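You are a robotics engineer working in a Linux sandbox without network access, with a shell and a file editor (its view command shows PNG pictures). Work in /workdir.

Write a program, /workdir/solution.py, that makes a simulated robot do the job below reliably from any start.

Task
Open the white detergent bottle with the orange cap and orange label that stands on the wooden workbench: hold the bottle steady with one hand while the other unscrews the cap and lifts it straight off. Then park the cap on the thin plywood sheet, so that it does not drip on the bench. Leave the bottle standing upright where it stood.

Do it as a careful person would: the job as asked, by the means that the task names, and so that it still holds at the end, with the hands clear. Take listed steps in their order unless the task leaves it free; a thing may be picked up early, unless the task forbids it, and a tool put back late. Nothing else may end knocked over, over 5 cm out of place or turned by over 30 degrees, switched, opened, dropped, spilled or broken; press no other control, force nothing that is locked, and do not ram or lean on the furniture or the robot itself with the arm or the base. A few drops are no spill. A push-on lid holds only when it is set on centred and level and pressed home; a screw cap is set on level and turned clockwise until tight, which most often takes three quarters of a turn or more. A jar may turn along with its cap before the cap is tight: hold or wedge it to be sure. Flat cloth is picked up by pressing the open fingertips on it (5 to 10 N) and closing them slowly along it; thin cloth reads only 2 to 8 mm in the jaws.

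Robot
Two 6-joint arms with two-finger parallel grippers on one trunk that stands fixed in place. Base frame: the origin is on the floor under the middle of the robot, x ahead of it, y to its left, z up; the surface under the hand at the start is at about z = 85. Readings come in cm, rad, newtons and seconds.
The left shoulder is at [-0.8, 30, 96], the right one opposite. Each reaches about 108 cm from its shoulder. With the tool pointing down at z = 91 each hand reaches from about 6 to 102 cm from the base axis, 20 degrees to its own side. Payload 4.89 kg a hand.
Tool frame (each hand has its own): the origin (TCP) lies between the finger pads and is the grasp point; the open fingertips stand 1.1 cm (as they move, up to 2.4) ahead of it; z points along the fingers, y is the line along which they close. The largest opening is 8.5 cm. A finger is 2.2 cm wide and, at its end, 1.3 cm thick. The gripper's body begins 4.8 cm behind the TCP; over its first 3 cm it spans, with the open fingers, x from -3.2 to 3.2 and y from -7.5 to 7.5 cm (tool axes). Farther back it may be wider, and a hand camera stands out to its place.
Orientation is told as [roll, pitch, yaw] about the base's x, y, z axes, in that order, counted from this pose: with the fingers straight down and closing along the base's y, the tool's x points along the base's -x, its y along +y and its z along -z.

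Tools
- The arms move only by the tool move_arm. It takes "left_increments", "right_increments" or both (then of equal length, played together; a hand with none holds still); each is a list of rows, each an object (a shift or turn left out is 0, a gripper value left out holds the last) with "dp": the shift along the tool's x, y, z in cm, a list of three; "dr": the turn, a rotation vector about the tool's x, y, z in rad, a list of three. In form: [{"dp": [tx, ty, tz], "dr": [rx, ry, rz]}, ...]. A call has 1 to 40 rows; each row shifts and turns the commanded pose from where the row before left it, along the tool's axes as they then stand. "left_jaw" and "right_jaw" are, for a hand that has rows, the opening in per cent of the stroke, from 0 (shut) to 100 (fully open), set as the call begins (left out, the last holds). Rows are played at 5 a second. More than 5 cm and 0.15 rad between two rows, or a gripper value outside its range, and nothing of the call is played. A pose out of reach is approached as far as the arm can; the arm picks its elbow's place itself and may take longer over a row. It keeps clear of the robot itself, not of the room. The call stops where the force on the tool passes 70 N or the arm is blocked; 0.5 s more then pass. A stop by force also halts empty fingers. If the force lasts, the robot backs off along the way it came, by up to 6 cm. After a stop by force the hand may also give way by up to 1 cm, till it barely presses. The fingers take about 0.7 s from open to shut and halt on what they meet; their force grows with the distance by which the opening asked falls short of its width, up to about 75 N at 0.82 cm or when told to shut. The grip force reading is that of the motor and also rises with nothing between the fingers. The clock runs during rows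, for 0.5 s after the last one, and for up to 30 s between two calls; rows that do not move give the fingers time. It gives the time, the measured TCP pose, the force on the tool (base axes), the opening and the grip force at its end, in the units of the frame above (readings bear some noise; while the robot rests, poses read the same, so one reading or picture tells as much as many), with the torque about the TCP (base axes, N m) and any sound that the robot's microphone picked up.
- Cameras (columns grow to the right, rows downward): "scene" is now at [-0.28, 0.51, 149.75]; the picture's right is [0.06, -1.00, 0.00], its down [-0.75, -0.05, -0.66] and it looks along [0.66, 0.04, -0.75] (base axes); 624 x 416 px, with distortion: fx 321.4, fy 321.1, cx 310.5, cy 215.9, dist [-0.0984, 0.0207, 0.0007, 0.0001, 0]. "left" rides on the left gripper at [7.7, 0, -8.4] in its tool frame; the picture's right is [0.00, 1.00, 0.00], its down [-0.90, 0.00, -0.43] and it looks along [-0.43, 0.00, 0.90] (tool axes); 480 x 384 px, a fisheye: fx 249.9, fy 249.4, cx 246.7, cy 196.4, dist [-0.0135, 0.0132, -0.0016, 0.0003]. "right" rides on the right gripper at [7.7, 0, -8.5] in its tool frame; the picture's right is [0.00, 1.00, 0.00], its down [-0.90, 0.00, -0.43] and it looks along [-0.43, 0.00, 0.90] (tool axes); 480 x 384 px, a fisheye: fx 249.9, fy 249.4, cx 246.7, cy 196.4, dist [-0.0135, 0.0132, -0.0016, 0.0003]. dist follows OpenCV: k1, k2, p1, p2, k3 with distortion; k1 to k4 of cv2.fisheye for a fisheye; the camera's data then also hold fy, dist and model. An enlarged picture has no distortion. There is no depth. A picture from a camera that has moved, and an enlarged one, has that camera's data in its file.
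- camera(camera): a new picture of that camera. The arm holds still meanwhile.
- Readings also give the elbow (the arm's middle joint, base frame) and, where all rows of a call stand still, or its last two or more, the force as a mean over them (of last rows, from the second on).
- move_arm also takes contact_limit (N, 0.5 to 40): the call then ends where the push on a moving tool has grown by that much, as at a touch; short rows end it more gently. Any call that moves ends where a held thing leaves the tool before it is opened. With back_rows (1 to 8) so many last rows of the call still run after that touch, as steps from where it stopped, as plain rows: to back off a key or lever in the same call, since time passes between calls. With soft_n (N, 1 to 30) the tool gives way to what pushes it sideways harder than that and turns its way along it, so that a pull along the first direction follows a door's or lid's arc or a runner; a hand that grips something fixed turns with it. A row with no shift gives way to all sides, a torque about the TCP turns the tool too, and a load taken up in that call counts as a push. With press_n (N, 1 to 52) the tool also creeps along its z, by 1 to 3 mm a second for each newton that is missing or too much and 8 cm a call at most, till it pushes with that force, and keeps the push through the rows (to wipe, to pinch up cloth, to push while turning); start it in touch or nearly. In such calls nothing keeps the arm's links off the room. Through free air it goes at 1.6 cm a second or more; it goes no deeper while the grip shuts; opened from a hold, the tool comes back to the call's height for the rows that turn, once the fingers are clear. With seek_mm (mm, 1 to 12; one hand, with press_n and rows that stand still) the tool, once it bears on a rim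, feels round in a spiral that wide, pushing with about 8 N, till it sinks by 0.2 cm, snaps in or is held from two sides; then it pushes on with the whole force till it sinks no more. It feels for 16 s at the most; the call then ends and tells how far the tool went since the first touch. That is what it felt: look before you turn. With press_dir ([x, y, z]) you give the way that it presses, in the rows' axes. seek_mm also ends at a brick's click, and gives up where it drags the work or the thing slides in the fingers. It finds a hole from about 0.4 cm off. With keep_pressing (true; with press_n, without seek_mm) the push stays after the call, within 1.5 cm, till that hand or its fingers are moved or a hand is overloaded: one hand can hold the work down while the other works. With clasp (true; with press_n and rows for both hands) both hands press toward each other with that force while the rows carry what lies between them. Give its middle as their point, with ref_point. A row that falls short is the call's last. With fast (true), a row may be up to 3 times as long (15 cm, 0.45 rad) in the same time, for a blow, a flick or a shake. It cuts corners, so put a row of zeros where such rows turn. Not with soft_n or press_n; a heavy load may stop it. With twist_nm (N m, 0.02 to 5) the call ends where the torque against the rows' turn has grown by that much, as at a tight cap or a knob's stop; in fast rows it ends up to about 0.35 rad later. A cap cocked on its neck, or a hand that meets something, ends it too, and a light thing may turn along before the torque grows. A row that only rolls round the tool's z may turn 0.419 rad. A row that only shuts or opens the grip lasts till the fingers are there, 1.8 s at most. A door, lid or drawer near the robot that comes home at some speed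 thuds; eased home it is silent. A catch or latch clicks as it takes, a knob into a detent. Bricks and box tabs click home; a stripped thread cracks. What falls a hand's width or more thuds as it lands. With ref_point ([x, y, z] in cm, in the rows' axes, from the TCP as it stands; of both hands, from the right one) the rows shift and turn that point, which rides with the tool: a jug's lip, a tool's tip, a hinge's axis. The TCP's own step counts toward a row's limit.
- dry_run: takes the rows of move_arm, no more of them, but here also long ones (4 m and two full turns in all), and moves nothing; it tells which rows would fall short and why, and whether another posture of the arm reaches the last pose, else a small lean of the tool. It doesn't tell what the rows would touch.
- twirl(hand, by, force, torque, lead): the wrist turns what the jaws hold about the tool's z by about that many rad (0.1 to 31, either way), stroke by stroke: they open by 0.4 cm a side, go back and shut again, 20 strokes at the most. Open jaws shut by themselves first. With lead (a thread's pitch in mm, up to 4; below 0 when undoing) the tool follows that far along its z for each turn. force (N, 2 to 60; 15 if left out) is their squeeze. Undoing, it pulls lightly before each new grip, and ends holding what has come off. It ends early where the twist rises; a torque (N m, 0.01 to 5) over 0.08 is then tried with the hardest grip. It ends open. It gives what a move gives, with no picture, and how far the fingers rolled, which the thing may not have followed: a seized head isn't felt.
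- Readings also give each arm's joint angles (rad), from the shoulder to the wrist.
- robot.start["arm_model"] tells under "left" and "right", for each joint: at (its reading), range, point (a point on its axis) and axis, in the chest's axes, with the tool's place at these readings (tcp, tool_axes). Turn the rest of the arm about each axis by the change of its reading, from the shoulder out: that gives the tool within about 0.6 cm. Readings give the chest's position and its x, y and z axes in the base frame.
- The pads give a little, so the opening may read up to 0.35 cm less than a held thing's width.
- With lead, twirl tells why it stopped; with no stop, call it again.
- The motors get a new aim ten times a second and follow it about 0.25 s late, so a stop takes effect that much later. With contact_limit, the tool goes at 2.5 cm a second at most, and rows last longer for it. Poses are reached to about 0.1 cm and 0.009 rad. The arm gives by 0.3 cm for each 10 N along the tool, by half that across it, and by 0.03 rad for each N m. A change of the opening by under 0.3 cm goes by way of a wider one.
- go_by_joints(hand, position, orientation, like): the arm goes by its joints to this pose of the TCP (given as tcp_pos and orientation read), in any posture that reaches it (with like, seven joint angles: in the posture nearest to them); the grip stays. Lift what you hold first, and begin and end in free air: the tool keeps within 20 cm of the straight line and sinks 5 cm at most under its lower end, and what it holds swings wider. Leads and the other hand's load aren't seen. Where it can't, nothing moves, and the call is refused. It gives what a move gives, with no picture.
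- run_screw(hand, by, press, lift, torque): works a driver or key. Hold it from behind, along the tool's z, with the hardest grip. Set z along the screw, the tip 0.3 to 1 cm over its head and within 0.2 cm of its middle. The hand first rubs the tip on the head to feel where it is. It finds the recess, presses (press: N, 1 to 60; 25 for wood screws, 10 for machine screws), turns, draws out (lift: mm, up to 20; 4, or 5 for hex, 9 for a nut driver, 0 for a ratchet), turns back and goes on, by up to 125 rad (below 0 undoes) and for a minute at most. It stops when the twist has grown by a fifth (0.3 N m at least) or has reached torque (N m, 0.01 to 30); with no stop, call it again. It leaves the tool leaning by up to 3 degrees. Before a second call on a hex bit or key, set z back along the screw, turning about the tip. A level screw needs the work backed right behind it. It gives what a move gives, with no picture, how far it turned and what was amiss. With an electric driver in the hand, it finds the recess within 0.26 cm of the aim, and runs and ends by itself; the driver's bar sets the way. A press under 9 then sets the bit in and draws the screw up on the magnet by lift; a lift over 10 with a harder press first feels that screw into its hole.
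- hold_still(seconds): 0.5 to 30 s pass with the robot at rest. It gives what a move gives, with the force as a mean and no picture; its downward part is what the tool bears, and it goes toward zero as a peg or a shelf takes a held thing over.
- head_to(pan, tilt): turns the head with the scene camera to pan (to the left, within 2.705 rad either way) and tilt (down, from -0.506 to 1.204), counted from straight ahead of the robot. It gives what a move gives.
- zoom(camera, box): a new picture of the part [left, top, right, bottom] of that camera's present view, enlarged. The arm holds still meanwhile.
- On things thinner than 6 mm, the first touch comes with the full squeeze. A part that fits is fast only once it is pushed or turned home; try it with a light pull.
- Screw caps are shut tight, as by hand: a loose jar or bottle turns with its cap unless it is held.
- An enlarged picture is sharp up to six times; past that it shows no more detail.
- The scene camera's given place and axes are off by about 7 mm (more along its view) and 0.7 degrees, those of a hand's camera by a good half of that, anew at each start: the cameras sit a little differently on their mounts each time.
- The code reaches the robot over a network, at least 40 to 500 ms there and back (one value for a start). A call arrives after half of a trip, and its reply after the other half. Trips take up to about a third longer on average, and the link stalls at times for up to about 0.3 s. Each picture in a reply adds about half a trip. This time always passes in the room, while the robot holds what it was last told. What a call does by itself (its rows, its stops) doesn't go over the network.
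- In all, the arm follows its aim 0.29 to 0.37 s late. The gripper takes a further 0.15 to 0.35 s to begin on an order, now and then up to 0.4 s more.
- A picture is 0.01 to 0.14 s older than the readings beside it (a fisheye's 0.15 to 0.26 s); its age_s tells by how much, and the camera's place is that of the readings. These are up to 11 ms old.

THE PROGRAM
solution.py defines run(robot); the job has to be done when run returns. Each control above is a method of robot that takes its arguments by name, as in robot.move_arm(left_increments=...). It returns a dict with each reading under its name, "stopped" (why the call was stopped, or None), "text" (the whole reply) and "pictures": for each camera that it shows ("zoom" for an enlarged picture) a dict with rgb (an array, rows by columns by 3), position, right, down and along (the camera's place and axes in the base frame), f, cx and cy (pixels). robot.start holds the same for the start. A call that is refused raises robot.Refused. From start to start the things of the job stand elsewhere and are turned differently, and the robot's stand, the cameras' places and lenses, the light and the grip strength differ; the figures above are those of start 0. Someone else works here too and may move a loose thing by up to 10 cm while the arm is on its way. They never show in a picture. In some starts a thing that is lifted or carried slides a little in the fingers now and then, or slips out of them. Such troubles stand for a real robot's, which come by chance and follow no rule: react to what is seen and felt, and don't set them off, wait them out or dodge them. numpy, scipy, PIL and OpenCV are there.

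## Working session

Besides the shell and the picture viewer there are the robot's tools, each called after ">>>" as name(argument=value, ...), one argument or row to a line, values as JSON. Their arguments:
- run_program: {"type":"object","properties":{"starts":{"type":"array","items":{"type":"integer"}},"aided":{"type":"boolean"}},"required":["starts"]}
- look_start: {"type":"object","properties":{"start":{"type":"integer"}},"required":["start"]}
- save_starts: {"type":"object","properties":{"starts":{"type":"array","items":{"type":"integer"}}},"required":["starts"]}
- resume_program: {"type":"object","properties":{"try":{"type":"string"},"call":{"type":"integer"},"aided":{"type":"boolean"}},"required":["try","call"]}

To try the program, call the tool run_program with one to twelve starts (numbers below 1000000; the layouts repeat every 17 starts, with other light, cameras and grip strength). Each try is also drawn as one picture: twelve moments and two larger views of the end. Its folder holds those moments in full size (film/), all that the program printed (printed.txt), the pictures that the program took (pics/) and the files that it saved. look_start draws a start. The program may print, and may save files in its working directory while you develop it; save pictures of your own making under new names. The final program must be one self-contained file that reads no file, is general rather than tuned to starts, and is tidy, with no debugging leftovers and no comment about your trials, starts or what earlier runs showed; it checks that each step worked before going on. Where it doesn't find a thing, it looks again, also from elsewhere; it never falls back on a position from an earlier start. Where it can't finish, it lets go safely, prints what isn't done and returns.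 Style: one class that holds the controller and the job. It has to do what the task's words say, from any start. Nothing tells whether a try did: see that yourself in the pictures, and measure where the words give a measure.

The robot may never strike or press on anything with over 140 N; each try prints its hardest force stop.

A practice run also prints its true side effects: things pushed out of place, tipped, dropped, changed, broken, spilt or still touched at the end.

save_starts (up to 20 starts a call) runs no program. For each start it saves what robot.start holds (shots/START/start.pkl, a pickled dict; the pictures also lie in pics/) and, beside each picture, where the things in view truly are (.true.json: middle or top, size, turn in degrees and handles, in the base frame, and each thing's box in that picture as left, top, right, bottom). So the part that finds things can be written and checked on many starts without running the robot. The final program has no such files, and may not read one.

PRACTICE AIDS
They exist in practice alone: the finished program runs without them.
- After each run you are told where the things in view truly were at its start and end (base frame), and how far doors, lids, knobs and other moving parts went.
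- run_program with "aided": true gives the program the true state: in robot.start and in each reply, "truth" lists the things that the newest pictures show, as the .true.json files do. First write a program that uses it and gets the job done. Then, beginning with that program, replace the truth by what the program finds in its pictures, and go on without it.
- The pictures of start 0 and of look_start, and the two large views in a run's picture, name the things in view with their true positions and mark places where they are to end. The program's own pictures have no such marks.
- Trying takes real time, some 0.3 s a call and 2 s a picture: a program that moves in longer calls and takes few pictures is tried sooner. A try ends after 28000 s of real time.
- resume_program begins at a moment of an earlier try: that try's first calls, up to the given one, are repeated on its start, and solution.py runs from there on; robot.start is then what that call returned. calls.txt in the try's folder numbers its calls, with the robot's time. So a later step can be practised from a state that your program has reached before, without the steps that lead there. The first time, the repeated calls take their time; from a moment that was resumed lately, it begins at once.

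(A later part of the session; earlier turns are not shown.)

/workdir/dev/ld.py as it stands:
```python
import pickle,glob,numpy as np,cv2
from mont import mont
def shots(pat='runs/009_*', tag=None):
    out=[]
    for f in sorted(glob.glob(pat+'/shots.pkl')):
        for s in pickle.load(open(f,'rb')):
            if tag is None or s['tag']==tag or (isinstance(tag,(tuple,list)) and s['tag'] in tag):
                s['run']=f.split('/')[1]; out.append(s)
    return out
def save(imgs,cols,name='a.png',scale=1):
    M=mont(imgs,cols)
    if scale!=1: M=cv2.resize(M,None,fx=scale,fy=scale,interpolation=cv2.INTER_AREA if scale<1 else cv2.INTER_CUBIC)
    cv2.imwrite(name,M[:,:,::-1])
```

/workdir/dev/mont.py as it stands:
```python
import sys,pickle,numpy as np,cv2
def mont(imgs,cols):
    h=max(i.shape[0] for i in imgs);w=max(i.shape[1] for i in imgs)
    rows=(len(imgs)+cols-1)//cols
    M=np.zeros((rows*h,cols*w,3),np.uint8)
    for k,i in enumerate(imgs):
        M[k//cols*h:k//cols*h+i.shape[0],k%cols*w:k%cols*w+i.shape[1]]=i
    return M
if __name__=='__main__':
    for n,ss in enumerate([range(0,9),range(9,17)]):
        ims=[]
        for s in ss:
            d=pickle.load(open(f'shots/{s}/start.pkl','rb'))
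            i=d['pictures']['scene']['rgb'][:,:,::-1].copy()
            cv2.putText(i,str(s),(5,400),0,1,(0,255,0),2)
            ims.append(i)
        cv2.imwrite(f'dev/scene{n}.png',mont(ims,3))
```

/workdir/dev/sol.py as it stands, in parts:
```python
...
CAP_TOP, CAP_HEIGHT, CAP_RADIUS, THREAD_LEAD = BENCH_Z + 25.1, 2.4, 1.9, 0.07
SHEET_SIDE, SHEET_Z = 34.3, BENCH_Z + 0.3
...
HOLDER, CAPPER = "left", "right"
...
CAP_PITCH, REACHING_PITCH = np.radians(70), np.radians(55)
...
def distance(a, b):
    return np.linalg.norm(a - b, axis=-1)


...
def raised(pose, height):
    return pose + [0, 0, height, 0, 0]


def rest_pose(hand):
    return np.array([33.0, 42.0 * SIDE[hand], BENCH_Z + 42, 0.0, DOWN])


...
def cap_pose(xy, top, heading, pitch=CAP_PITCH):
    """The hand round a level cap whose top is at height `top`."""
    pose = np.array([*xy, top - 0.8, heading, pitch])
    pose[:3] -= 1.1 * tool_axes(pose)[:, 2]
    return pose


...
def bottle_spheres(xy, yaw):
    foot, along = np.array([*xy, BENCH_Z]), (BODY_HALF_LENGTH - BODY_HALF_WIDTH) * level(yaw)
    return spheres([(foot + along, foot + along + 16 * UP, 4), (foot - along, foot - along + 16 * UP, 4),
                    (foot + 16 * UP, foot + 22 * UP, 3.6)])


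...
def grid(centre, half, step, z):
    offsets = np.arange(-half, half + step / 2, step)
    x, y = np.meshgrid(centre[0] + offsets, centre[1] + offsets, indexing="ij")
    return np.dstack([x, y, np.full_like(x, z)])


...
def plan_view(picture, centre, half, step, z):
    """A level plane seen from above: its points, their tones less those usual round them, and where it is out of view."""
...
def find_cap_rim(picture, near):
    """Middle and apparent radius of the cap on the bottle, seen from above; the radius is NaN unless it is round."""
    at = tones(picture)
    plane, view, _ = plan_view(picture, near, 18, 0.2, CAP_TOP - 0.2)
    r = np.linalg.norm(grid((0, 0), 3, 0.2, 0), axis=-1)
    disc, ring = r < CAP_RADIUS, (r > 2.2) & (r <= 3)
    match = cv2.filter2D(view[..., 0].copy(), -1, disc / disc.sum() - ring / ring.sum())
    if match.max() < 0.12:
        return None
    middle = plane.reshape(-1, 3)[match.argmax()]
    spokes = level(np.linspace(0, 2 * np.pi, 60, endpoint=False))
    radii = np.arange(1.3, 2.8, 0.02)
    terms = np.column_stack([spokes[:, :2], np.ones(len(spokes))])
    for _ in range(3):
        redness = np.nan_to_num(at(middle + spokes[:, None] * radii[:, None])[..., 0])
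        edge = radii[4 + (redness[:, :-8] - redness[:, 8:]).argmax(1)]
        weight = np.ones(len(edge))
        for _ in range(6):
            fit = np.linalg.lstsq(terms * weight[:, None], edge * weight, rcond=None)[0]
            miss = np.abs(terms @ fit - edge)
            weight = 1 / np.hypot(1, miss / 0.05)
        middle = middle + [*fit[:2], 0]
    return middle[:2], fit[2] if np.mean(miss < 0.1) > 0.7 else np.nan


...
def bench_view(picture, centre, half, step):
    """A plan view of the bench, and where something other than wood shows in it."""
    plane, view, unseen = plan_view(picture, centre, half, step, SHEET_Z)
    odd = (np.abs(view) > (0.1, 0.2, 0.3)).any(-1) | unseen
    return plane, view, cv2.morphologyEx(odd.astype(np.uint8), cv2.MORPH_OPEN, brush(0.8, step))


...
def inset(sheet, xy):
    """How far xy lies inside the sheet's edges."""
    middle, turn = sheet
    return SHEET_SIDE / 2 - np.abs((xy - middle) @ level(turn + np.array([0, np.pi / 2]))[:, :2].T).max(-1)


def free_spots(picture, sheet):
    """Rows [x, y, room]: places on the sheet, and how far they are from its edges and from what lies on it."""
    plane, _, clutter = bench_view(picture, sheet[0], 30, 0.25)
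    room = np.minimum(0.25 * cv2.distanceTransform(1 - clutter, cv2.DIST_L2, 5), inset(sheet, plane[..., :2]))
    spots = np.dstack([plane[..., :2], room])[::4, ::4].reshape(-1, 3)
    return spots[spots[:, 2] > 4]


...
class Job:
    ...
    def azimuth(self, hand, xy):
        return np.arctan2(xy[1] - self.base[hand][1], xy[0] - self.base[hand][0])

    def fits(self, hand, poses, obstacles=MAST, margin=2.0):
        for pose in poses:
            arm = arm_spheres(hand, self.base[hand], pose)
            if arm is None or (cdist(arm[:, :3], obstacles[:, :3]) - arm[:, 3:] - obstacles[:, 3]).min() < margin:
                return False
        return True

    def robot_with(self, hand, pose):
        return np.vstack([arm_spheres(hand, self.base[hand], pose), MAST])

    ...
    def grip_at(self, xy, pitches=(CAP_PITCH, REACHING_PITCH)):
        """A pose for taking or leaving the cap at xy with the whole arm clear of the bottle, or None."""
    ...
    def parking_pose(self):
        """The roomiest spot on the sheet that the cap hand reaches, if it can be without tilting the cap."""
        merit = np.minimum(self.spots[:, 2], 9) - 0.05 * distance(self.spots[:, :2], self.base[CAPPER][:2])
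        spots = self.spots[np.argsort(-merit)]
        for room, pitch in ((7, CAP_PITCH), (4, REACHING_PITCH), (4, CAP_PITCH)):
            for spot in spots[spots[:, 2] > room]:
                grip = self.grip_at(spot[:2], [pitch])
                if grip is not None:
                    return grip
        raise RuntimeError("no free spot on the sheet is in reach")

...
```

View /workdir/dev/o.png

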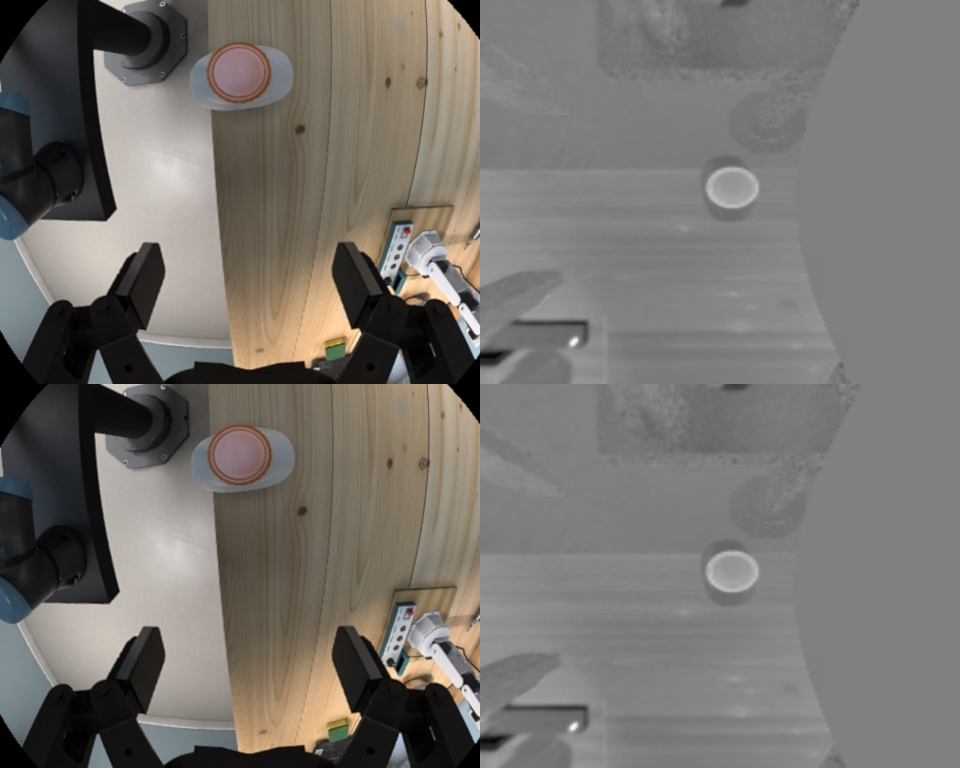

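```bash
cd /workdir/dev; cat > t8.py <<'E'
import sys,pickle,numpy as np
from sol import *
from ld import *
S=shots('runs/01[23]_*','survey')
r = np.linalg.norm(grid((0, 0), 3, 0.2, 0), axis=-1)
rows=[]
for s in S:
    t=np.array(s['truth']['lid']['centre'][:2])
    near=s['position'][:2]
    plane, view, un = plan_view(s, near, 18, 0.2, CAP_TOP - 0.2)
    out=[]
    for disc,bt in ((r<1.9,cv2.BORDER_DEFAULT),(r<1.9,cv2.BORDER_CONSTANT),((r<2)&(r>1.2),cv2.BORDER_CONSTANT),((r<2)&(r>1.5),cv2.BORDER_CONSTANT)):
        ring=(r > 2.2) & (r <= 3)
        m=cv2.filter2D(view[..., 0].copy(), -1, disc / disc.sum() - ring / ring.sum(),borderType=bt)
        d=distance(plane[...,:2],t)
        out+= [m[d<2.5].max() if (d<2.5).any() else np.nan, m[d>4].max()]
    rows.append(out); print(s['run'],np.round(out,2), round(distance(near,t),1))
E
python t8.py
```

```text
012_start0 [0.34 0.05 0.34 0.05 0.28 0.05 0.25 0.05] 4.3
012_start0 [0.29 0.06 0.29 0.06 0.29 0.05 0.3  0.05] 0.1
012_start0 [0.24 0.09 0.24 0.07 0.26 0.07 0.28 0.08] 0.2
012_start0 [0.29 0.05 0.29 0.05 0.29 0.05 0.3  0.05] 0.0
013_start1 [0.32 0.06 0.32 0.05 0.29 0.05 0.28 0.05] 3.0
013_start1 [0.26 0.06 0.26 0.07 0.25 0.06 0.24 0.06] 0.9
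013_start1 [0.29 0.08 0.29 0.08 0.26 0.07 0.25 0.07] 0.9
013_start1 [0.25 0.06 0.25 0.07 0.24 0.06 0.24 0.06] 1.0
013_start12 [0.31 0.08 0.31 0.08 0.29 0.08 0.29 0.08] 1.6
013_start12 [0.28 0.07 0.28 0.08 0.28 0.07 0.27 0.07] 0.3
013_start12 [0.28 0.07 0.28 0.07 0.27 0.08 0.27 0.08] 0.2
013_start12 [0.29 0.08 0.29 0.09 0.28 0.08 0.28 0.07] 0.3
013_start14 [0.31 0.05 0.31 0.05 0.27 0.04 0.24 0.04] 1.0
013_start14 [0.28 0.05 0.28 0.05 0.26 0.04 0.23 0.04] 0.1
013_start14 [0.29 0.16 0.29 0.11 0.26 0.11 0.24 0.1 ] 0.3
013_start14 [0.28 0.04 0.28 0.05 0.26 0.04 0.23 0.04] 0.1
013_start16 [0.24 0.05 0.24 0.06 0.26 0.05 0.28 0.05] 0.9
013_start16 [0.23 0.24 0.23 0.11 0.25 0.1  0.28 0.09] 1.0
013_start16 [0.06 0.07 0.03 0.07 0.03 0.06 0.03 0.07] 27.0
013_start16 [0.24 0.04 0.24 0.05 0.26 0.05 0.28 0.05] 1.1
013_start16 [0.22 0.26 0.22 0.11 0.25 0.1  0.27 0.09] 1.1
013_start16 [0.07 0.08 0.04 0.07 0.04 0.07 0.04 0.08] 27.0
013_start16 [0.25 0.05 0.25 0.05 0.27 0.05 0.29 0.05] 1.2
013_start16 [0.22 0.23 0.22 0.12 0.25 0.11 0.27 0.1 ] 1.1
013_start16 [0.25 0.05 0.25 0.05 0.27 0.05 0.28 0.05] 1.0
013_start3 [0.28 0.06 0.28 0.06 0.26 0.05 0.23 0.05] 1.7
013_start3 [0.28 0.06 0.28 0.06 0.25 0.06 0.22 0.05] 0.5
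013_start3 [0.31 0.1  0.31 0.07 0.27 0.07 0.23 0.07] 0.7
013_start3 [0.28 0.07 0.28 0.06 0.25 0.06 0.22 0.05] 0.7
013_start6 [0.3  0.09 0.3  0.07 0.29 0.06 0.28 0.06] 1.5
013_start6 [0.25 0.06 0.25 0.06 0.25 0.05 0.25 0.05] 0.1
013_start6 [0.25 0.09 0.25 0.08 0.26 0.08 0.25 0.08] 0.1
013_start6 [0.24 0.05 0.24 0.06 0.25 0.06 0.24 0.05] 0.1
013_start8 [0.28 0.07 0.28 0.07 0.28 0.07 0.26 0.06] 3.0
013_start8 [0.24 0.08 0.24 0.08 0.25 0.06 0.26 0.06] 0.3
013_start8 [0.24 0.07 0.24 0.06 0.25 0.05 0.26 0.05] 0.4
013_start8 [0.23 0.07 0.23 0.07 0.24 0.07 0.25 0.06] 0.5
013_start8 [0.24 0.08 0.24 0.07 0.25 0.06 0.25 0.05] 0.3
013_start8 [0.24 0.07 0.24 0.06 0.25 0.05 0.27 0.05] 0.4
013_start8 [0.23 0.08 0.23 0.07 0.24 0.06 0.25 0.05] 0.3
013_start9 [0.25 0.07 0.25 0.07 0.26 0.06 0.27 0.06] 0.7
013_start9 [0.29 0.1  0.29 0.09 0.29 0.08 0.29 0.08] 0.7
013_start9 [0.26 0.07 0.26 0.07 0.27 0.07 0.27 0.06] 0.8
```

```bash
cd /workdir/dev; python - <<'E'
s=open('sol.py').read()
s=s.replace('''    disc, ring = r < CAP_RADIUS, (r > 2.2) & (r <= 3)
    match = cv2.filter2D(view[..., 0].copy(), -1, disc / disc.sum() - ring / ring.sum())
    if match.max() < 0.12:
''','''    brim, beside = (r > 1.2) & (r < 2), (r > 2.2) & (r <= 3)
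    match = cv2.filter2D(view[..., 0].copy(), -1, brim / brim.sum() - beside / beside.sum())
    match[distance(plane[..., :2], near) > 15] = 0
    if match.max() < 0.13:
''')
s=s.replace('''    """Rows [x, y, room]: places on the sheet, and how far they are from its edges and from what lies on it."""
    plane, _, clutter = bench_view(picture, sheet[0], 30, 0.25)
    room = np.minimum(0.25 * cv2.distanceTransform(1 - clutter, cv2.DIST_L2, 5), inset(sheet, plane[..., :2]))
    spots = np.dstack([plane[..., :2], room])[::4, ::4].reshape(-1, 3)
    return spots[spots[:, 2] > 4]
''','''    """Places on the sheet that are clear of whatever lies on it, from the middle outward."""
    plane, _, clutter = bench_view(picture, sheet[0], 30, 0.25)
    clear = 0.25 * cv2.distanceTransform(1 - clutter, cv2.DIST_L2, 5) > 5
    spots = plane[::4, ::4, :2][clear[::4, ::4]]
    return spots[np.argsort(-inset(sheet, spots))]
''')
s=s.replace('''        """The roomiest spot on the sheet that the cap hand reaches, if it can be without tilting the cap."""
        merit = np.minimum(self.spots[:, 2], 9) - 0.05 * distance(self.spots[:, :2], self.base[CAPPER][:2])
        spots = self.spots[np.argsort(-merit)]
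        for room, pitch in ((7, CAP_PITCH), (4, REACHING_PITCH), (4, CAP_PITCH)):
            for spot in spots[spots[:, 2] > room]:
                grip = self.grip_at(spot[:2], [pitch])
''','''        """The innermost free spot on the sheet that the cap hand reaches, if it can be without tilting the cap."""
        for room, pitch in ((7, CAP_PITCH), (4, REACHING_PITCH), (4, CAP_PITCH)):
            for spot in self.spots[inset(self.sheet, self.spots) > room]:
                grip = self.grip_at(spot, [pitch])
''')
open('sol.py','w').write(s)
E
cd ..; cat dev/sol.py dev/logwrap.py > solution.py
```

```text
(no output)
```

>>> run_program(
  starts=[2,4,5,7,10,11,13,15,17,18,19,20],
  aided=true,
)

```text
start 2: the program ran to its end; ended at 196 s after 74 calls; force stops 0; side effects: none; picture: runs/014_start2/film.png
truly, at the start (base frame, cm): detergent bottle middle [72.0, -27.9, 97.4], turned -175.0 degrees; lid middle [72.0, -27.9, 108.9], turned -175.0 degrees; plywood sheet middle [96.3, 10.6, 85.1], turned -74.0 degrees
truly, at the end (base frame, cm): detergent bottle middle [72.0, -27.9, 97.4], turned -175.0 degrees; lid middle [90.2, 6.8, 86.5], turned 84.0 degrees; plywood sheet middle [96.3, 10.6, 85.1], turned -74.0 degrees
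truly, parts that move: claw finger slides from 0 (shut) to 17 (open) mm: 0 at the start, 0 to 0 on the way, 0 at the end; wrist link turns from -90 (shut) to 90 (open) degrees: 0 at the start, 0 to 0 on the way, 0 at the end; forearm link turns from -75 (shut) to 105 (open) degrees: -0 at the start, -0 to -0 on the way, -0 at the end; upper arm link turns from -90 (shut) to 90 (open) degrees: -0 at the start, -0 to -0 on the way, -0 at the end; wire cutters handle turns from 0 (shut) to 22 (open) degrees: -0 at the start, -0 to -0 on the way, -0 at the end
Done: the cap lies on the sheet and the open bottle stands in its place.

start 4: the program ran to its end; ended at 183 s after 70 calls; force stops 0; side effects: none; picture: runs/014_start4/film.png
truly, at the start (base frame, cm): detergent bottle middle [74.9, -29.4, 97.4], turned 131.0 degrees; lid middle [74.9, -29.4, 108.9], turned 131.0 degrees; plywood sheet middle [96.3, 15.7, 85.1], turned -74.0 degrees
truly, at the end (base frame, cm): detergent bottle middle [74.8, -29.4, 97.4], turned 131.0 degrees; lid middle [94.8, 10.1, 86.5], turned 31.0 degrees; plywood sheet middle [96.3, 15.7, 85.1], turned -74.0 degrees
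truly, parts that move: claw finger slides from 0 (shut) to 17 (open) mm: 0 at the start, 0 to 0 on the way, 0 at the end; wrist link turns from -90 (shut) to 90 (open) degrees: 0 at the start, 0 to 0 on the way, 0 at the end; forearm link turns from -75 (shut) to 105 (open) degrees: -0 at the start, -0 to -0 on the way, -0 at the end; arm power switch slides from 0 (shut) to 14 (open) mm: 0 at the start, 0 to 0 on the way, 0 at the end; upper arm link turns from -90 (shut) to 90 (open) degrees: -0 at the start, -0 to -0 on the way, -0 at the end; arm turntable turns from -135 (shut) to 135 (open) degrees: -0 at the start, -0 to -0 on the way, -0 at the end; turn dial turns from -70 (shut) to 70 (open) degrees: 0 at the start, 0 to 0 on the way, 0 at the end
Done: the cap lies on the sheet and the open bottle stands in its place.

start 5: the program ran to its end; ended at 171 s after 68 calls; force stops 0; side effects: none; picture: runs/014_start5/film.png
truly, at the start (base frame, cm): detergent bottle middle [51.1, -11.2, 97.4], turned -46.0 degrees; lid middle [51.1, -11.2, 108.9], turned -46.0 degrees; plywood sheet middle [91.3, 10.6, 85.1], turned -74.0 degrees
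truly, at the end (base frame, cm): detergent bottle middle [51.1, -11.3, 97.4], turned -46.0 degrees; lid middle [89.8, 7.8, 86.5], turned -170.0 degrees; plywood sheet middle [91.3, 10.6, 85.1], turned -74.0 degrees
truly, parts that move: wire cutters handle turns from 0 (shut) to 22 (open) degrees: -0 at the start, -0 to -0 on the way, -0 at the end
Done: the cap lies on the sheet and the open bottle stands in its place.

start 7: the program ran to its end; ended at 181 s after 76 calls; force stops 0; side effects: none; picture: runs/014_start7/film.png
truly, at the start (base frame, cm): detergent bottle middle [64.9, -32.4, 97.4], turned 90.0 degrees; lid middle [64.9, -32.4, 108.9], turned 90.0 degrees; plywood sheet middle [91.3, 15.7, 85.1], turned -74.0 degrees
truly, at the end (base frame, cm): detergent bottle middle [64.9, -32.7, 97.4], turned 90.0 degrees; lid middle [88.2, 10.4, 86.5], turned -10.0 degrees; plywood sheet middle [91.3, 15.7, 85.1], turned -74.0 degrees
truly, parts that move: arm power switch slides from 0 (shut) to 14 (open) mm: 0 at the start, 0 to 0 on the way, 0 at the end; claw finger slides from 0 (shut) to 17 (open) mm: 0 at the start, 0 to 0 on the way, 0 at the end; wrist link turns from -90 (shut) to 90 (open) degrees: 0 at the start, 0 to 0 on the way, 0 at the end; forearm link turns from -75 (shut) to 105 (open) degrees: -0 at the start, -0 to -0 on the way, -0 at the end; upper arm link turns from -90 (shut) to 90 (open) degrees: -0 at the start, -0 to -0 on the way, -0 at the end; arm turntable turns from -135 (shut) to 135 (open) degrees: -0 at the start, -0 to -0 on the way, -0 at the end; turn dial turns from -70 (shut) to 70 (open) degrees: 0 at the start, 0 to 0 on the way, 0 at the end; curl key slides from 0 (shut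) to 2 (open) mm: -0 at the start, -0 to -0 on the way, -0 at the end
Done: the cap lies on the sheet and the open bottle stands in its place.

start 10: the program ran to its end; ended at 174 s after 68 calls; force stops 0; side effects: none; picture: runs/014_start10/film.png
truly, at the start (base frame, cm): detergent bottle middle [60.2, -29.5, 97.4], turned 115.0 degrees; lid middle [60.2, -29.5, 108.9], turned 115.0 degrees; plywood sheet middle [91.3, 20.7, 85.1], turned -74.0 degrees
truly, at the end (base frame, cm): detergent bottle middle [60.2, -29.5, 97.4], turned 115.0 degrees; lid middle [85.6, 13.4, 86.5], turned 16.0 degrees; plywood sheet middle [91.3, 20.7, 85.1], turned -74.0 degrees
truly, parts that move: claw finger slides from 0 (shut) to 17 (open) mm: 0 at the start, 0 to 0 on the way, 0 at the end; wrist link turns from -90 (shut) to 90 (open) degrees: 0 at the start, 0 to 0 on the way, 0 at the end; forearm link turns from -75 (shut) to 105 (open) degrees: -0 at the start, -0 to -0 on the way, -0 at the end; arm power switch slides from 0 (shut) to 14 (open) mm: 0 at the start, 0 to 0 on the way, 0 at the end; upper arm link turns from -90 (shut) to 90 (open) degrees: -0 at the start, -0 to -0 on the way, -0 at the end; turn dial turns from -70 (shut) to 70 (open) degrees: 0 at the start, 0 to 0 on the way, 0 at the end; curl key slides from 0 (shut) to 2 (open) mm: -0 at the start, -0 to -0 on the way, -0 at the end; home key slides from 0 (shut) to 2 (open) mm: -0 at the start, -0 to -0 on the way, -0 at the end
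Done: the cap lies on the sheet and the open bottle stands in its place.

start 11: the program ran to its end; ended at 181 s after 72 calls; force stops 0; side effects: none; picture: runs/014_start11/film.png
truly, at the start (base frame, cm): detergent bottle middle [55.3, -5.0, 97.4], turned 166.0 degrees; lid middle [55.3, -5.0, 108.9], turned 166.0 degrees; plywood sheet middle [96.3, 10.7, 85.1], turned -74.0 degrees
truly, at the end (base frame, cm): detergent bottle middle [55.4, -5.1, 97.4], turned 166.0 degrees; lid middle [91.0, 5.0, 86.5], turned 38.0 degrees; plywood sheet middle [96.3, 10.7, 85.1], turned -74.0 degrees
truly, parts that move: wire cutters handle turns from 0 (shut) to 22 (open) degrees: -0 at the start, -0 to -0 on the way, -0 at the end
Done: the cap lies on the sheet and the open bottle stands in its place.

start 13: the program ran to its end; ended at 187 s after 72 calls; force stops 0; side effects: none; picture: runs/014_start13/film.png
truly, at the start (base frame, cm): detergent bottle middle [74.5, -32.7, 97.4], turned -81.0 degrees; lid middle [74.5, -32.7, 108.9], turned -81.0 degrees; plywood sheet middle [96.3, 15.6, 85.1], turned -74.0 degrees
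truly, at the end (base frame, cm): detergent bottle middle [74.6, -32.7, 97.4], turned -81.0 degrees; lid middle [90.6, 5.5, 86.5], turned -178.0 degrees; plywood sheet middle [96.3, 15.6, 85.1], turned -74.0 degrees
truly, parts that move: claw finger slides from 0 (shut) to 17 (open) mm: 0 at the start, 0 to 0 on the way, 0 at the end; wrist link turns from -90 (shut) to 90 (open) degrees: 0 at the start, 0 to 0 on the way, 0 at the end; forearm link turns from -75 (shut) to 105 (open) degrees: -0 at the start, -0 to -0 on the way, -0 at the end; arm power switch slides from 0 (shut) to 14 (open) mm: 0 at the start, 0 to 0 on the way, 0 at the end; upper arm link turns from -90 (shut) to 90 (open) degrees: -0 at the start, -0 to -0 on the way, -0 at the end; curl key slides from 0 (shut) to 2 (open) mm: -0 at the start, -0 to -0 on the way, -0 at the end; arm turntable turns from -135 (shut) to 135 (open) degrees: -0 at the start, -0 to -0 on the way, -0 at the end; turn dial turns from -70 (shut) to 70 (open) degrees: 0 at the start, 0 to 0 on the way, 0 at the end
Done: the cap lies on the sheet and the open bottle stands in its place.

start 15: the program ran to its end; ended at 192 s after 70 calls; force stops 0; side effects: none; picture: runs/014_start15/film.png
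truly, at the start (base frame, cm): detergent bottle middle [61.5, -21.4, 97.4], turned -55.0 degrees; lid middle [61.5, -21.4, 108.9], turned -55.0 degrees; plywood sheet middle [86.3, 15.6, 85.1], turned -74.0 degrees
truly, at the end (base frame, cm): detergent bottle middle [61.5, -21.4, 97.4], turned -55.0 degrees; lid middle [82.6, 15.0, 86.5], turned 166.0 degrees; plywood sheet middle [86.3, 15.6, 85.1], turned -74.0 degrees
truly, parts that move: claw finger slides from 0 (shut) to 17 (open) mm: 0 at the start, 0 to 0 on the way, 0 at the end; wrist link turns from -90 (shut) to 90 (open) degrees: 0 at the start, 0 to 0 on the way, 0 at the end; forearm link turns from -75 (shut) to 105 (open) degrees: -0 at the start, -0 to -0 on the way, -0 at the end; upper arm link turns from -90 (shut) to 90 (open) degrees: -0 at the start, -0 to -0 on the way, -0 at the end; wire cutters handle turns from 0 (shut) to 22 (open) degrees: -0 at the start, -0 to -0 on the way, -0 at the end
Done: the cap lies on the sheet and the open bottle stands in its place.

start 17: the program ran to its end; ended at 177 s after 70 calls; force stops 0; side effects: none; picture: runs/014_start17/film.png
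truly, at the start (base frame, cm): detergent bottle middle [59.9, -26.6, 97.4], turned -65.0 degrees; lid middle [59.9, -26.6, 108.9], turned -65.0 degrees; plywood sheet middle [91.3, 20.7, 85.1], turned -74.0 degrees
truly, at the end (base frame, cm): detergent bottle middle [60.0, -26.6, 97.4], turned -64.0 degrees; lid middle [85.8, 13.3, 86.5], turned 180.0 degrees; plywood sheet middle [91.3, 20.7, 85.1], turned -74.0 degrees
truly, parts that move: claw finger slides from 0 (shut) to 17 (open) mm: 0 at the start, 0 to 0 on the way, 0 at the end; wrist link turns from -90 (shut) to 90 (open) degrees: 0 at the start, 0 to 0 on the way, 0 at the end; arm power switch slides from 0 (shut) to 14 (open) mm: 0 at the start, 0 to 0 on the way, 0 at the end; forearm link turns from -75 (shut) to 105 (open) degrees: -0 at the start, -0 to -0 on the way, -0 at the end; upper arm link turns from -90 (shut) to 90 (open) degrees: -0 at the start, -0 to -0 on the way, -0 at the end; curl key slides from 0 (shut) to 2 (open) mm: -0 at the start, -0 to -0 on the way, -0 at the end; home key slides from 0 (shut) to 2 (open) mm: -0 at the start, -0 to -0 on the way, -0 at the end; turn dial turns from -70 (shut) to 70 (open) degrees: 0 at the start, 0 to 0 on the way, 0 at the end
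Done: the cap lies on the sheet and the open bottle stands in its place.

start 18: the program ran to its end; ended at 186 s after 70 calls; force stops 0; side effects: none; picture: runs/014_start18/film.png
truly, at the start (base frame, cm): detergent bottle middle [62.5, -22.2, 97.4], turned 131.0 degrees; lid middle [62.5, -22.2, 108.9], turned 131.0 degrees; plywood sheet middle [91.3, 10.7, 85.1], turned -74.0 degrees
truly, at the end (base frame, cm): detergent bottle middle [62.5, -22.1, 97.4], turned 132.0 degrees; lid middle [83.5, 13.8, 86.5], turned -8.0 degrees; plywood sheet middle [91.3, 10.7, 85.1], turned -74.0 degrees
truly, parts that move: wire cutters handle turns from 0 (shut) to 22 (open) degrees: -0 at the start, -0 to -0 on the way, -0 at the end
Done: the cap lies on the sheet and the open bottle stands in its place.

start 19: the program ran to its end; ended at 192 s after 74 calls; force stops 0; side effects: none; picture: runs/014_start19/film.png
truly, at the start (base frame, cm): detergent bottle middle [72.0, -27.9, 97.4], turned -175.0 degrees; lid middle [72.0, -27.9, 108.9], turned -175.0 degrees; plywood sheet middle [96.3, 10.6, 85.1], turned -74.0 degrees
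truly, at the end (base frame, cm): detergent bottle middle [72.1, -27.9, 97.4], turned -175.0 degrees; lid middle [90.5, 5.2, 86.5], turned 66.0 degrees; plywood sheet middle [96.3, 10.6, 85.1], turned -74.0 degrees
truly, parts that move: claw finger slides from 0 (shut) to 17 (open) mm: 0 at the start, 0 to 0 on the way, 0 at the end; wrist link turns from -90 (shut) to 90 (open) degrees: 0 at the start, 0 to 0 on the way, 0 at the end; forearm link turns from -75 (shut) to 105 (open) degrees: -0 at the start, -0 to -0 on the way, -0 at the end; upper arm link turns from -90 (shut) to 90 (open) degrees: -0 at the start, -0 to -0 on the way, -0 at the end; wire cutters handle turns from 0 (shut) to 22 (open) degrees: -0 at the start, -0 to -0 on the way, -0 at the end
Done: the cap lies on the sheet and the open bottle stands in its place.

start 20: the program ran to its end; ended at 221 s after 88 calls; force stops 0; side effects: none; picture: runs/014_start20/film.png
truly, at the start (base frame, cm): detergent bottle middle [64.3, -30.2, 97.4], turned 157.0 degrees; lid middle [64.3, -30.2, 108.9], turned 157.0 degrees; plywood sheet middle [86.3, 20.7, 85.1], turned -74.0 degrees
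truly, at the end (base frame, cm): detergent bottle middle [64.3, -30.2, 97.4], turned 157.0 degrees; lid middle [76.1, 7.9, 86.5], turned 54.0 degrees; plywood sheet middle [86.3, 20.6, 85.1], turned -74.0 degrees
truly, parts that move: claw finger slides from 0 (shut) to 17 (open) mm: 0 at the start, 0 to 0 on the way, 0 at the end; wrist link turns from -90 (shut) to 90 (open) degrees: 0 at the start, 0 to 0 on the way, 0 at the end; forearm link turns from -75 (shut) to 105 (open) degrees: -0 at the start, -0 to -0 on the way, -0 at the end; arm power switch slides from 0 (shut) to 14 (open) mm: 0 at the start, 0 to 0 on the way, 0 at the end; upper arm link turns from -90 (shut) to 90 (open) degrees: -0 at the start, -0 to -0 on the way, -0 at the end; curl key slides from 0 (shut) to 2 (open) mm: -0 at the start, -0 to -0 on the way, -0 at the end; home key slides from 0 (shut) to 2 (open) mm: -0 at the start, -0 to -0 on the way, -0 at the end; arm turntable turns from -135 (shut) to 135 (open) degrees: -0 at the start, -0 to -0 on the way, -0 at the end
The cap slipped out of the fingers.
The cap slipped out of the fingers.
Done: the cap lies on the sheet and the open bottle stands in its place.
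```

```bash
cd /workdir; sed -n '/PARK/,$p' runs/014_start20/log.txt | cut -c1-210; for s in 2 4 5 7 10 11 13 15 17 18 19; do echo "=== $s"; grep -E "SURVEY|CLOSE IN|PARK|LOOSE|fell|heard" runs/014_start$s/log.txt | cut -c1-200| tr '\n' ' '; echo; done
```

```text
PARK [82.62 16.58 87.93  0.65  1.22] 13.718961750089152
right t 150.4 [75.03 -3.28 97.43  1.04  1.23] F [-0.4, 1.1, 0.0] Mz 0.01 gap 0.0 55.6 err 22.38 stopped in row 39 (right hand): the held thing left the tool; the commanded pose is now the measured one : thud
stopped in row 39 (righ
right t 152.1 [75.05 -3.27 97.41  1.04  1.23] F [-0.3, 0.2, -0.7] Mz -0.02 gap 5.99 0.1 jaw 70
right t 156.9 [ 75.01  -3.32 117.12   1.04   1.23] F [-1.0, -0.4, 0.7] Mz -0.03 gap 5.99 0.1 err 0.07 None 
right t 165.7 [ 33.18 -42.1  127.06   0.     1.57] F [0.2, 0.1, 0.0] Mz 0.0 gap 5.99 0.0 err 0.21 None 
   truth ('det', [64.3, -30.2, 97.4], 157.0, 0) ('lid', [77.1, -0.6, 87.0], -119.0, 94)
find_sheet (array([85.29, 20.49], dtype=float32), np.float64(0.3141592653589793), np.float32(0.6800728))
   truth ('det', [64.3, -30.2, 97.4], 157.0, 0) ('lid', [77.1, -0.6, 87.0], -119.0, 94)
find_sheet (array([85.15, 20.97], dtype=float32), np.float64(0.2792526803190927), np.float32(0.8953626))
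SHEET scene [array([85.15, 20.97], dtype=float32), np.float64(0.2792526803190927)]
LOOSE scene [76.95 -0.08] -0.8276197169144517
right t 183.7 [76.49 -0.01 94.97 -0.06  1.23] F [-0.5, 0.2, 0.0] Mz -0.02 gap 5.99 0.1 err 0.11 None 
   truth ('det', [64.3, -30.2, 97.4], 157.0, 0) ('lid', [77.1, -0.6, 87.0], -119.0, 94)
CAP BELOW [77.68 -0.72]
right t 185.2 [77.33 -0.65 94.9  -0.08  1.22] F [0.3, -0.2, -0.3] Mz -0.03 gap 5.99 0.0 err 0.06 None 
   truth ('det', [64.3, -30.2, 97.4], 157.0, 0) ('lid', [77.1, -0.6, 87.0], -119.0, 94)
CAP BELOW [77.73 -0.69]
right t 186.8 [77.33 -0.64 94.9  -0.08  1.22] F [0.0, -0.1, -1.0] Mz 0.01 gap 7.73 0.1 jaw 90
right t 190.3 [77.3  -0.62 87.99 -0.08  1.22] F [-0.5, -0.3, -0.1] Mz 0.0 gap 7.73 0.0 err 0.09 None 
right t 192.7 [77.3  -0.63 88.01 -0.08  1.22] F [0.8, -0.5, 1.5] Mz 0.02 gap 4.45 67.3 jaw 0
right t 194.7 [77.25 -0.65 90.44 -0.08  1.22] F [-0.4, 0.1, -0.6] Mz 0.0 gap 4.45 67.1 err 0.09 None 
PARK [82.85 16.74 87.93  0.65  1.22] 13.718979029537882
right t 197.2 [80.49  9.36 90.43  0.34  1.23] F [0.0, -0.4, 0.0] Mz -0.04 gap 0.01 50.9 err 7.75 stopped in row 10 (right hand): the held thing left the tool; the commanded pose is now the measured one 
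right t 199.0 [80.52  9.33 90.38  0.34  1.23] F [-0.9, 0.0, -1.2] Mz -0.04 gap 5.95 0.0 jaw 70
right t 200.7 [80.48  9.32 94.68  0.34  1.23] F [0.4, -0.2, 0.2] Mz 0.04 gap 5.95 0.0 err 0.05 None 
right t 212.9 [ 33.2  -42.13 127.     0.     1.58] F [0.0, -0.2, -0.4] Mz 0.03 gap 5.95 0.0 err 0.24 None 
   truth ('det', [64.3, -30.2, 97.4], 157.0, 0) ('lid', [76.1, 7.9, 86.5], 54.0, 180)
find_sheet (array([85.5 , 20.74], dtype=float32), np.float64(0.2792526803190927), np.float32(0.64414907))
   truth ('det', [64.3, -30.2, 97.4], 157.0, 0) ('lid', [76.1, 7.9, 86.5], 54.0, 180)
find_sheet (array([85.19, 20.91], dtype=float32), np.float64(0.2792526803190927), np.float32(1.0409737))
SHEET scene [array([85.19, 20.91], dtype=float32), np.float64(0.2792526803190927)]
LOOSE scene [75.4   8.31] 4.266718860754578
   truth ('det', [64.3, -30.2, 97.4], 157.0, 0) ('lid', [76.1, 7.9, 86.5], 54.0, 180)
=== 2
SURVEY True [ 72.2 -26.4] [ 71.92 -27.94] 5.0 [-0.23 -0.47 -0.25] CLOSE IN True [ 71.92 -27.93] PARK [89.91  6.63 87.93  0.53  1.22] 8.402454102095366 LOOSE scene [91.34  8.83] 10.37716567465727 
=== 4
SURVEY True [ 77.8 -30.4] [ 74.89 -29.46] 131.0 [ 0.1   0.   -0.01] CLOSE IN True [ 74.79 -29.47] PARK [94.36  9.82 87.8   0.53  0.96] 10.354366238132016 LOOSE scene [98.7   9.68] 12.235469520271767 
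=== 5
SURVEY True [ 51.  -10.4] [ 51.01 -11.25] 135.0 [-0.11 -0.14  0.09] CLOSE IN True [ 50.91 -11.11] PARK [89.22  7.6  87.93  0.54  1.22] 12.799898685229444 LOOSE scene [91.48  9.21] 14.964103445643095 
=== 7
SURVEY True [ 64.6 -33.2] [ 64.86 -32.29] 90.0 [-0.44  0.5   0.34] CLOSE IN True [ 64.74 -32.08] PARK [87.62 10.25 87.93  0.57  1.22] 11.944630112436332 LOOSE scene [89.39  9.94] 13.345128949802483 
=== 10
SURVEY True [ 60.2 -28.4] [ 60.05 -29.48] 115.0 [0.58 0.18 0.62] CLOSE IN True [ 59.85 -29.56] PARK [85.22 13.14 87.93  0.61  1.22] 9.782512478200967 LOOSE scene [85.53 14.42] 10.18077582286022 
=== 11
SURVEY True [53.8 -4.8] [55.33 -4.93] 166.0 [-0.18  0.07  0.2 ] CLOSE IN True [55.43 -4.7 ] PARK [90.54  4.76 87.93  0.51  1.22] 11.284473884124228 LOOSE scene [89.91  5.34] 10.830060391580336 
=== 13
SURVEY True [ 74.2 -32. ] [ 74.43 -32.73] 99.0 [ 0.05 -0.04 -0.31] CLOSE IN True [ 74.43 -32.69] PARK [90.3   5.25 87.93  0.51  1.22] 7.984233305526487 LOOSE scene [91.42  6.31] 8.849730357389339 
=== 15
SURVEY True [ 61.8 -21.2] [ 61.54 -21.36] 125.00000000000001 [-0.21 -0.76  0.17] CLOSE IN True [ 61.51 -21.31] PARK [82.26 14.94 87.93  0.04  1.22] 11.978268462849904 LOOSE scene [84.37 14.64] 13.922402812305508 
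=== 17
SURVEY True [ 60.6 -27.6] [ 59.89 -26.5 ] 115.0 [ 0.13 -0.14 -0.8 ] CLOSE IN True [ 60.01 -26.33] PARK [85.19 13.17 87.93  0.31  1.22] 7.154371929618213 LOOSE scene [88.17 13.33] 10.066362159027069 
=== 18
SURVEY True [ 64.2 -22.4] [ 62.45 -22.11] 132.0 [ 0.32 -0.25 -0.  ] CLOSE IN True [ 62.5  -22.03] PARK [83.05 13.8  87.93  0.02  1.22] 8.961469283168181 LOOSE scene [85.15 14.26] 11.09977545600196 
=== 19
SURVEY True [ 72.2 -26.4] [ 71.92 -28.  ] 5.0 [ 0.03  0.07 -0.29] CLOSE IN True [ 71.99 -27.87] PARK [90.17  5.14 87.93  0.21  1.22] 9.077663279979665 LOOSE scene [91.  7.] 10.477585758702268 
```

View /workdir/runs/014_start20/film.png

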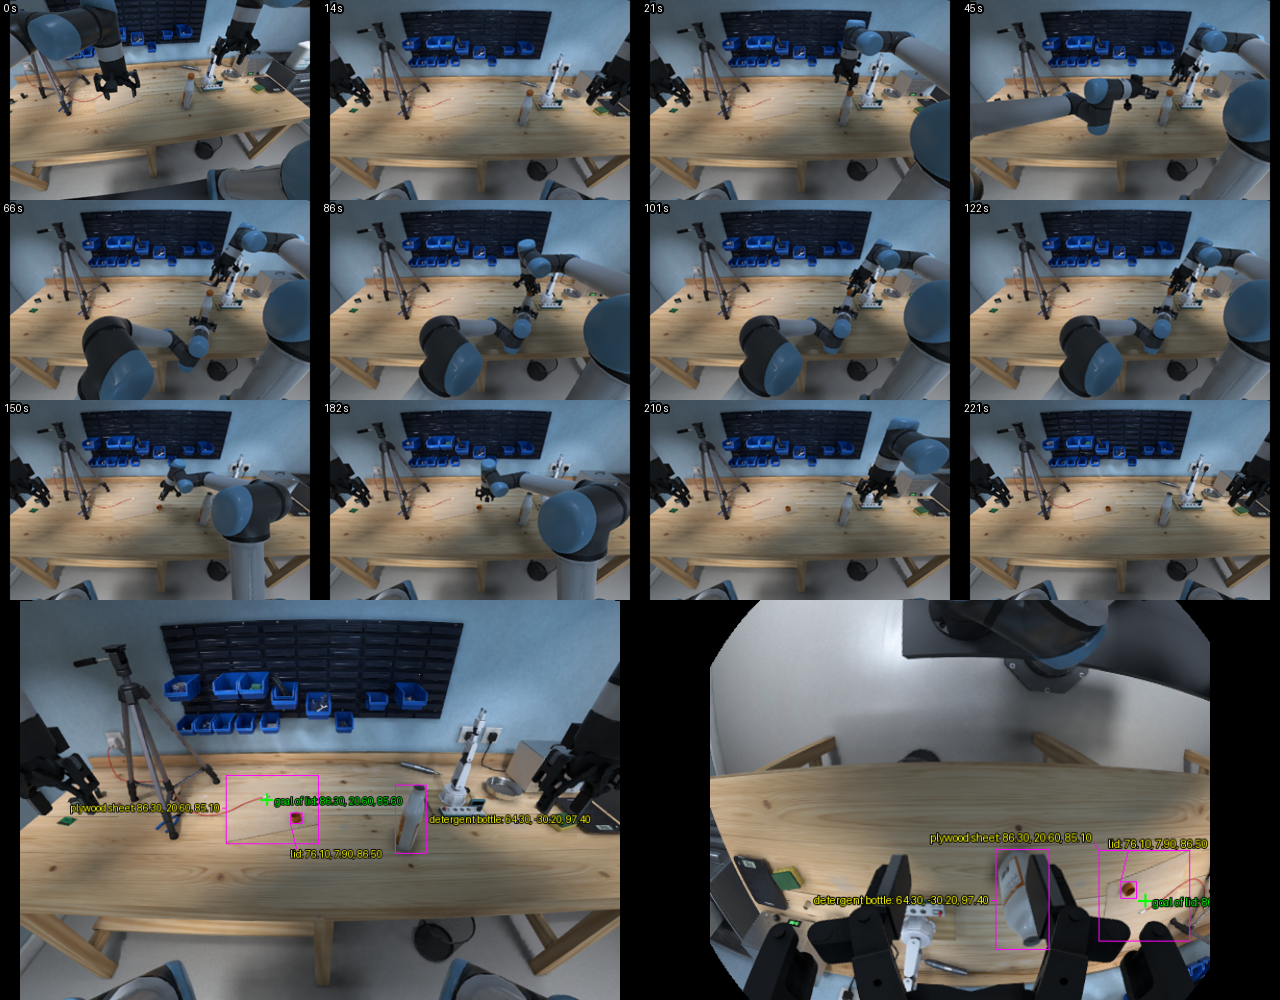

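```bash
cd /workdir/dev; cat t7.py; python - <<'E'
import json
print(json.dumps(json.load(open('shots/0/pics/000_scene.true.json')))[:3000])
E
ls shots/0 shots/0/pics
```

```text
from sol import *
from ld import shots
import json,pickle,sys,time
np.set_printoptions(precision=1,suppress=True,linewidth=250)
z=shots('runs/009_start13','sheet')[0]; c=np.array(z['truth']['plywood sheet']['centre'][:2])
f=find_sheet(z,c,15,.25); SP=free_spots(z,f[:2]); SP[:,:2]-=f[0]
class R: pass
r=R();r.start=pickle.load(open(f'shots/0/start.pkl','rb'))
j=Job(r)
def one(xy,yaw,sh,verbose):
    j.xy,j.yaw=xy,yaw; j.spots=SP+[*sh,0]; t0=time.time()
    pl=next(j.plans(yaw),None)
    wait=pl[1] if pl else cap_pose(xy,CAP_TOP+7,j.azimuth('right',xy))
    try:
        g=j.parking_pose()
        j.pose=lambda h: wait
        P=np.array(j.route(raised(g,2.5),True))
        j.pose=lambda h: raised(g,7)
        Q=j.route(rest_pose('right'))
    except RuntimeError as e:
        return 'E('+str(e)[:12]+')'
    if not verbose: return '.' if g[4]>1.1 else 'p'
    return '%.1fs'%(time.time()-t0)+' spot %s inset %.1f aside %.1f pitch %.0f z %s'%(g[:2]-sh,inset((sh,f[1]),g[:2]),g[3]-j.azimuth('right',g),np.degrees(g[4]),P[::2,2].round().astype(int))
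for s in map(int,sys.argv[1:]):
    T=json.load(open(f'shots/{s}/pics/000_scene.true.json'))['things']
    xy=np.array(T[0]['centre'][:2]); sh=np.array([x for x in T if x['name'].startswith('ply')][0]['centre'][:2]); yaw=np.radians(T[0]['yaw'])
    print(s,one(xy,yaw,sh,1),''.join(one(xy+9*level(a)[:2],yaw,sh+2.5*level(3*a)[:2],0) for a in np.arange(8)*np.pi/4),flush=True)
{"time_s": 0.0, "things": [{"name": "detergent bottle", "centre": [59.9, -26.6, 97.4], "size": [10.0, 6.2, 24.8], "yaw": -65.0, "tilt": 0, "foot_top_z": [85.0, 109.8], "box": [398, 150, 451, 226]}, {"name": "lid", "centre": [59.9, -26.6, 108.9], "size": [4.0, 4.0, 2.4], "yaw": -65.0, "tilt": 0, "foot_top_z": [107.7, 110.1], "box": [431, 136, 451, 156]}, {"name": "plywood sheet", "centre": [91.3, 20.7, 85.1], "size": [33.3, 35.4, 0.3], "yaw": -74.0, "tilt": 0, "foot_top_z": [85.0, 85.3], "box": [214, 112, 323, 184]}]}
shots/0:
pics
start.pkl

shots/0/pics:
000_left.json
000_left.png
000_left.true.json
000_right.json
000_right.png
000_right.true.json
000_scene.json
000_scene.png
000_scene.true.json
```

```bash
cd /workdir/dev; nproc; cat > t9.py <<'E'
from sol import *
import json,pickle,sys,time
from multiprocessing import Pool
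class R: pass
r=R();r.start=pickle.load(open(f'shots/0/start.pkl','rb'))
j=Job(r)
def job(s):
    T=json.load(open(f'shots/{s}/pics/000_scene.true.json'))['things']
    xy=np.array(T[0]['centre'][:2]); sh=np.array([x for x in T if x['name'].startswith('ply')][0]['centre'][:2]); yaw=np.radians(T[0]['yaw'])
    j.xy,j.yaw=xy,yaw
    out=[]
    for x in np.arange(106,43,-3):
        line=''
        for y in np.arange(30,-62,-3):
            p=np.array([x,y],float)
            if distance(p,xy)<5: line+='B'; continue
            g=j.grip_at(p)
            c='.' if g is not None and g[4]>1.1 else 'p' if g is not None else '#'
            if c=='#':
                ob=np.vstack([j.robot_with('right',rest_pose('right')),bottle_spheres(xy,yaw)])
                for pitch in (CAP_PITCH,REACHING_PITCH):
                    for a in np.linspace(-2.1,2.1,15):
                        gg=cap_pose(p,SHEET_Z+2.4,j.azimuth('left',p)+a,pitch)
                        if j.fits('left',[gg,raised(gg,7)],ob): c='L'
            if c in '.p' and inset((sh,np.radians(16)),p)>2: c='s'
            line+=c
        out.append(line)
    return out
L=[0,2,5,8,9,12,14,11]
with Pool(4) as P: res=P.map(job,L)
for k in (0,4):
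    print(L[k:k+4])
    for rows in zip(*res[k:k+4]): print('   '.join(rows))
E
time python t9.py
```

```text
2
[0, 2, 5, 8]
LLLLL############pppppppppppppp   LLLLL###############ppppppppppp   LLLLL###########ppppppppppppppp   LLLLL#############ppppppppppppp
LLLLLLLL#######pppppp.......ppp   LLLLLLLL###########pp.......ppp   LLLLLLLL#####pppppppp.......ppp   LLLLLLLL#####pppppppp.......ppp
LLLLLLLLLLL###pp...............   LLLLLLLLLLL#######p............   LLLLLLLLLLLppppp...............   LLLLLLLLLLL#pppp...............
LLLLLLLLLLLLLpp................   LLLLLLLLLLLLL####ppp...........   LLLLLLLLLsssp..................   LLLLLLLLLLLsp..................
LLLLLLLLLLLLLp.................   LLLLLLLsssssLL####p............   LLLLLLLsssss...................   LLLLLLLLLLss...................
LLLLLLLLLLLLLp.................   LLLLLssssssssLLLppp............   LLLLLLssssss...................   LLLLLLLLLLsss..................
LLLLsssssppLpp.................   LLLLssssssssspLLL#p............   LLLLLssssssss..................   LLLLLLLLLLsss..................
LLsssssss.ppp..................   LLpsssssssss.ppLL###...........   LLLLLssssssss..................   LLLLsssLLLss...................
Lsssssssss.pp..................   Lppssssss....ppLL###p..........   LLLLsssssssss..................   LLpssssssLp....................
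ssssssss....p..................   pppss.........pLLL####.........   LLLLsssssss....................   pppss...ppp....................
ssss...........................   pp............ppL##BB#p........   LLLLssss.......................   pp.......pp....................
s............p..ppp............   p...............p#BBB##........   LLLLpp.........................   p..............................
.............pppppL#...........   .................#BBB##........   pppLpp.........................   ...............pp..............
.............ppLLL####.........   .................#####p........   pppppp.........................   .............ppLLLp............
.............ppLL#BB##p........   ..................####.........   .....p.........................   ............ppLL####p..........
..............pL##BBB##........   ...............................   ......p...pppLpp...............   ............pLL##BB##..........
................##BBB##........   ...............................   .........ppLL####..............   ...........p.pL#BBB##..........
................###B##.........   ...............................   ........ppLL#BB##p.............   ..............L#BBB##..........
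.................###p..........   ...............................   ........ppL##BBB#p.............   ...............#####...........
...............................   ...............................   ........ppL##BBB#p.............   ...............p###p...........
...............................   ...............................   ...........#####p..............   ...............................
[9, 12, 14, 11]
LLLLL#############ppppppppppppp   LLLLL###########ppppppppppppppp   LLLLL##########################   LLLLL###########ppppppppppppppp
LLLLLLLL#######pppppp.......ppp   LLLLLLLL#####pppppppp.......ppp   LLLLLLLL#####ppppp#############   LLLLLLLL#####pppppppp.......ppp
LLLLLLLLLLLppppp...............   LLLLLLLLLLpppppp...............   LLLLLLLLLLsppppppppp#####pppppp   LLLLLLLLLLsspppp...............
LLLLLLLLLLppp..................   LLLLLLLLssppp..................   LLLLLLLLssssp......pp##pp......   LLLLLLLLssssp..................
LLLLLLLLssp....................   LLLLLLLsssp....................   LLLLLLLsssss.........pp........   LLLLLLLsssss...................
LLLLLLLLsss....................   LLLLLsssss.....................   LLLLLsssssss...................   LLLLLssssssss..................
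LLLLLLLLsss....................   LLLLssssss.....................   LLLLsssssssss..................   LLLLsssssssss..................
LLLLLLLLsss....................   LLLLsssssss....................   LLsssssssssss..................   LLLLssssssss...................
LLLLLLLLsss....................   LLLLsssssss....................   Lppssssssssss..................   LLLssssss......................
LsssssLLs......................   LLLssssssss....................   pppssssssss....................   LLLss..........................
pssssspLp......................   LLLLssssssss...................   pp.sssss.......................   LLLp...........................
p......pp......................   LLLLssss.......................   p..s...........................   LLLp...........................
...............................   LLLLsp.........................   ...............................   LLLpp..........................
...............................   LLLLLLpLpp.....................   ........................p......   pppLp..........................
............pLLL#p.............   pLLLLLL####p...................   .....................ppL##p....   ..ppp...pLL###.................
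..........ppLL####p............   ppLLLLL##B##...................   ....................ppLL###p...   ....pp.pLL#####................
..........ppLL#BBB#............   ppppLLL#BBB#...................   ......................pL####p..   .....pppLL#BBB#................
..........ppLL#BBB#p...........   ...ppLL#BBB#p..................   .......................##BB##..   ......ppL##BBB#................
..........p..L#BBB##...........   ...p.pL##B##p..................   .......................#BBBB#..   ......ppp##BB##................
..............#####p...........   .......p####...................   .......................##BB#p..   .........p####p................
...............###p............   .........pp....................   .......................#####...   ..........p##p.................
real	1m13.520s
user	2m22.497s
sys	0m0.243s
```

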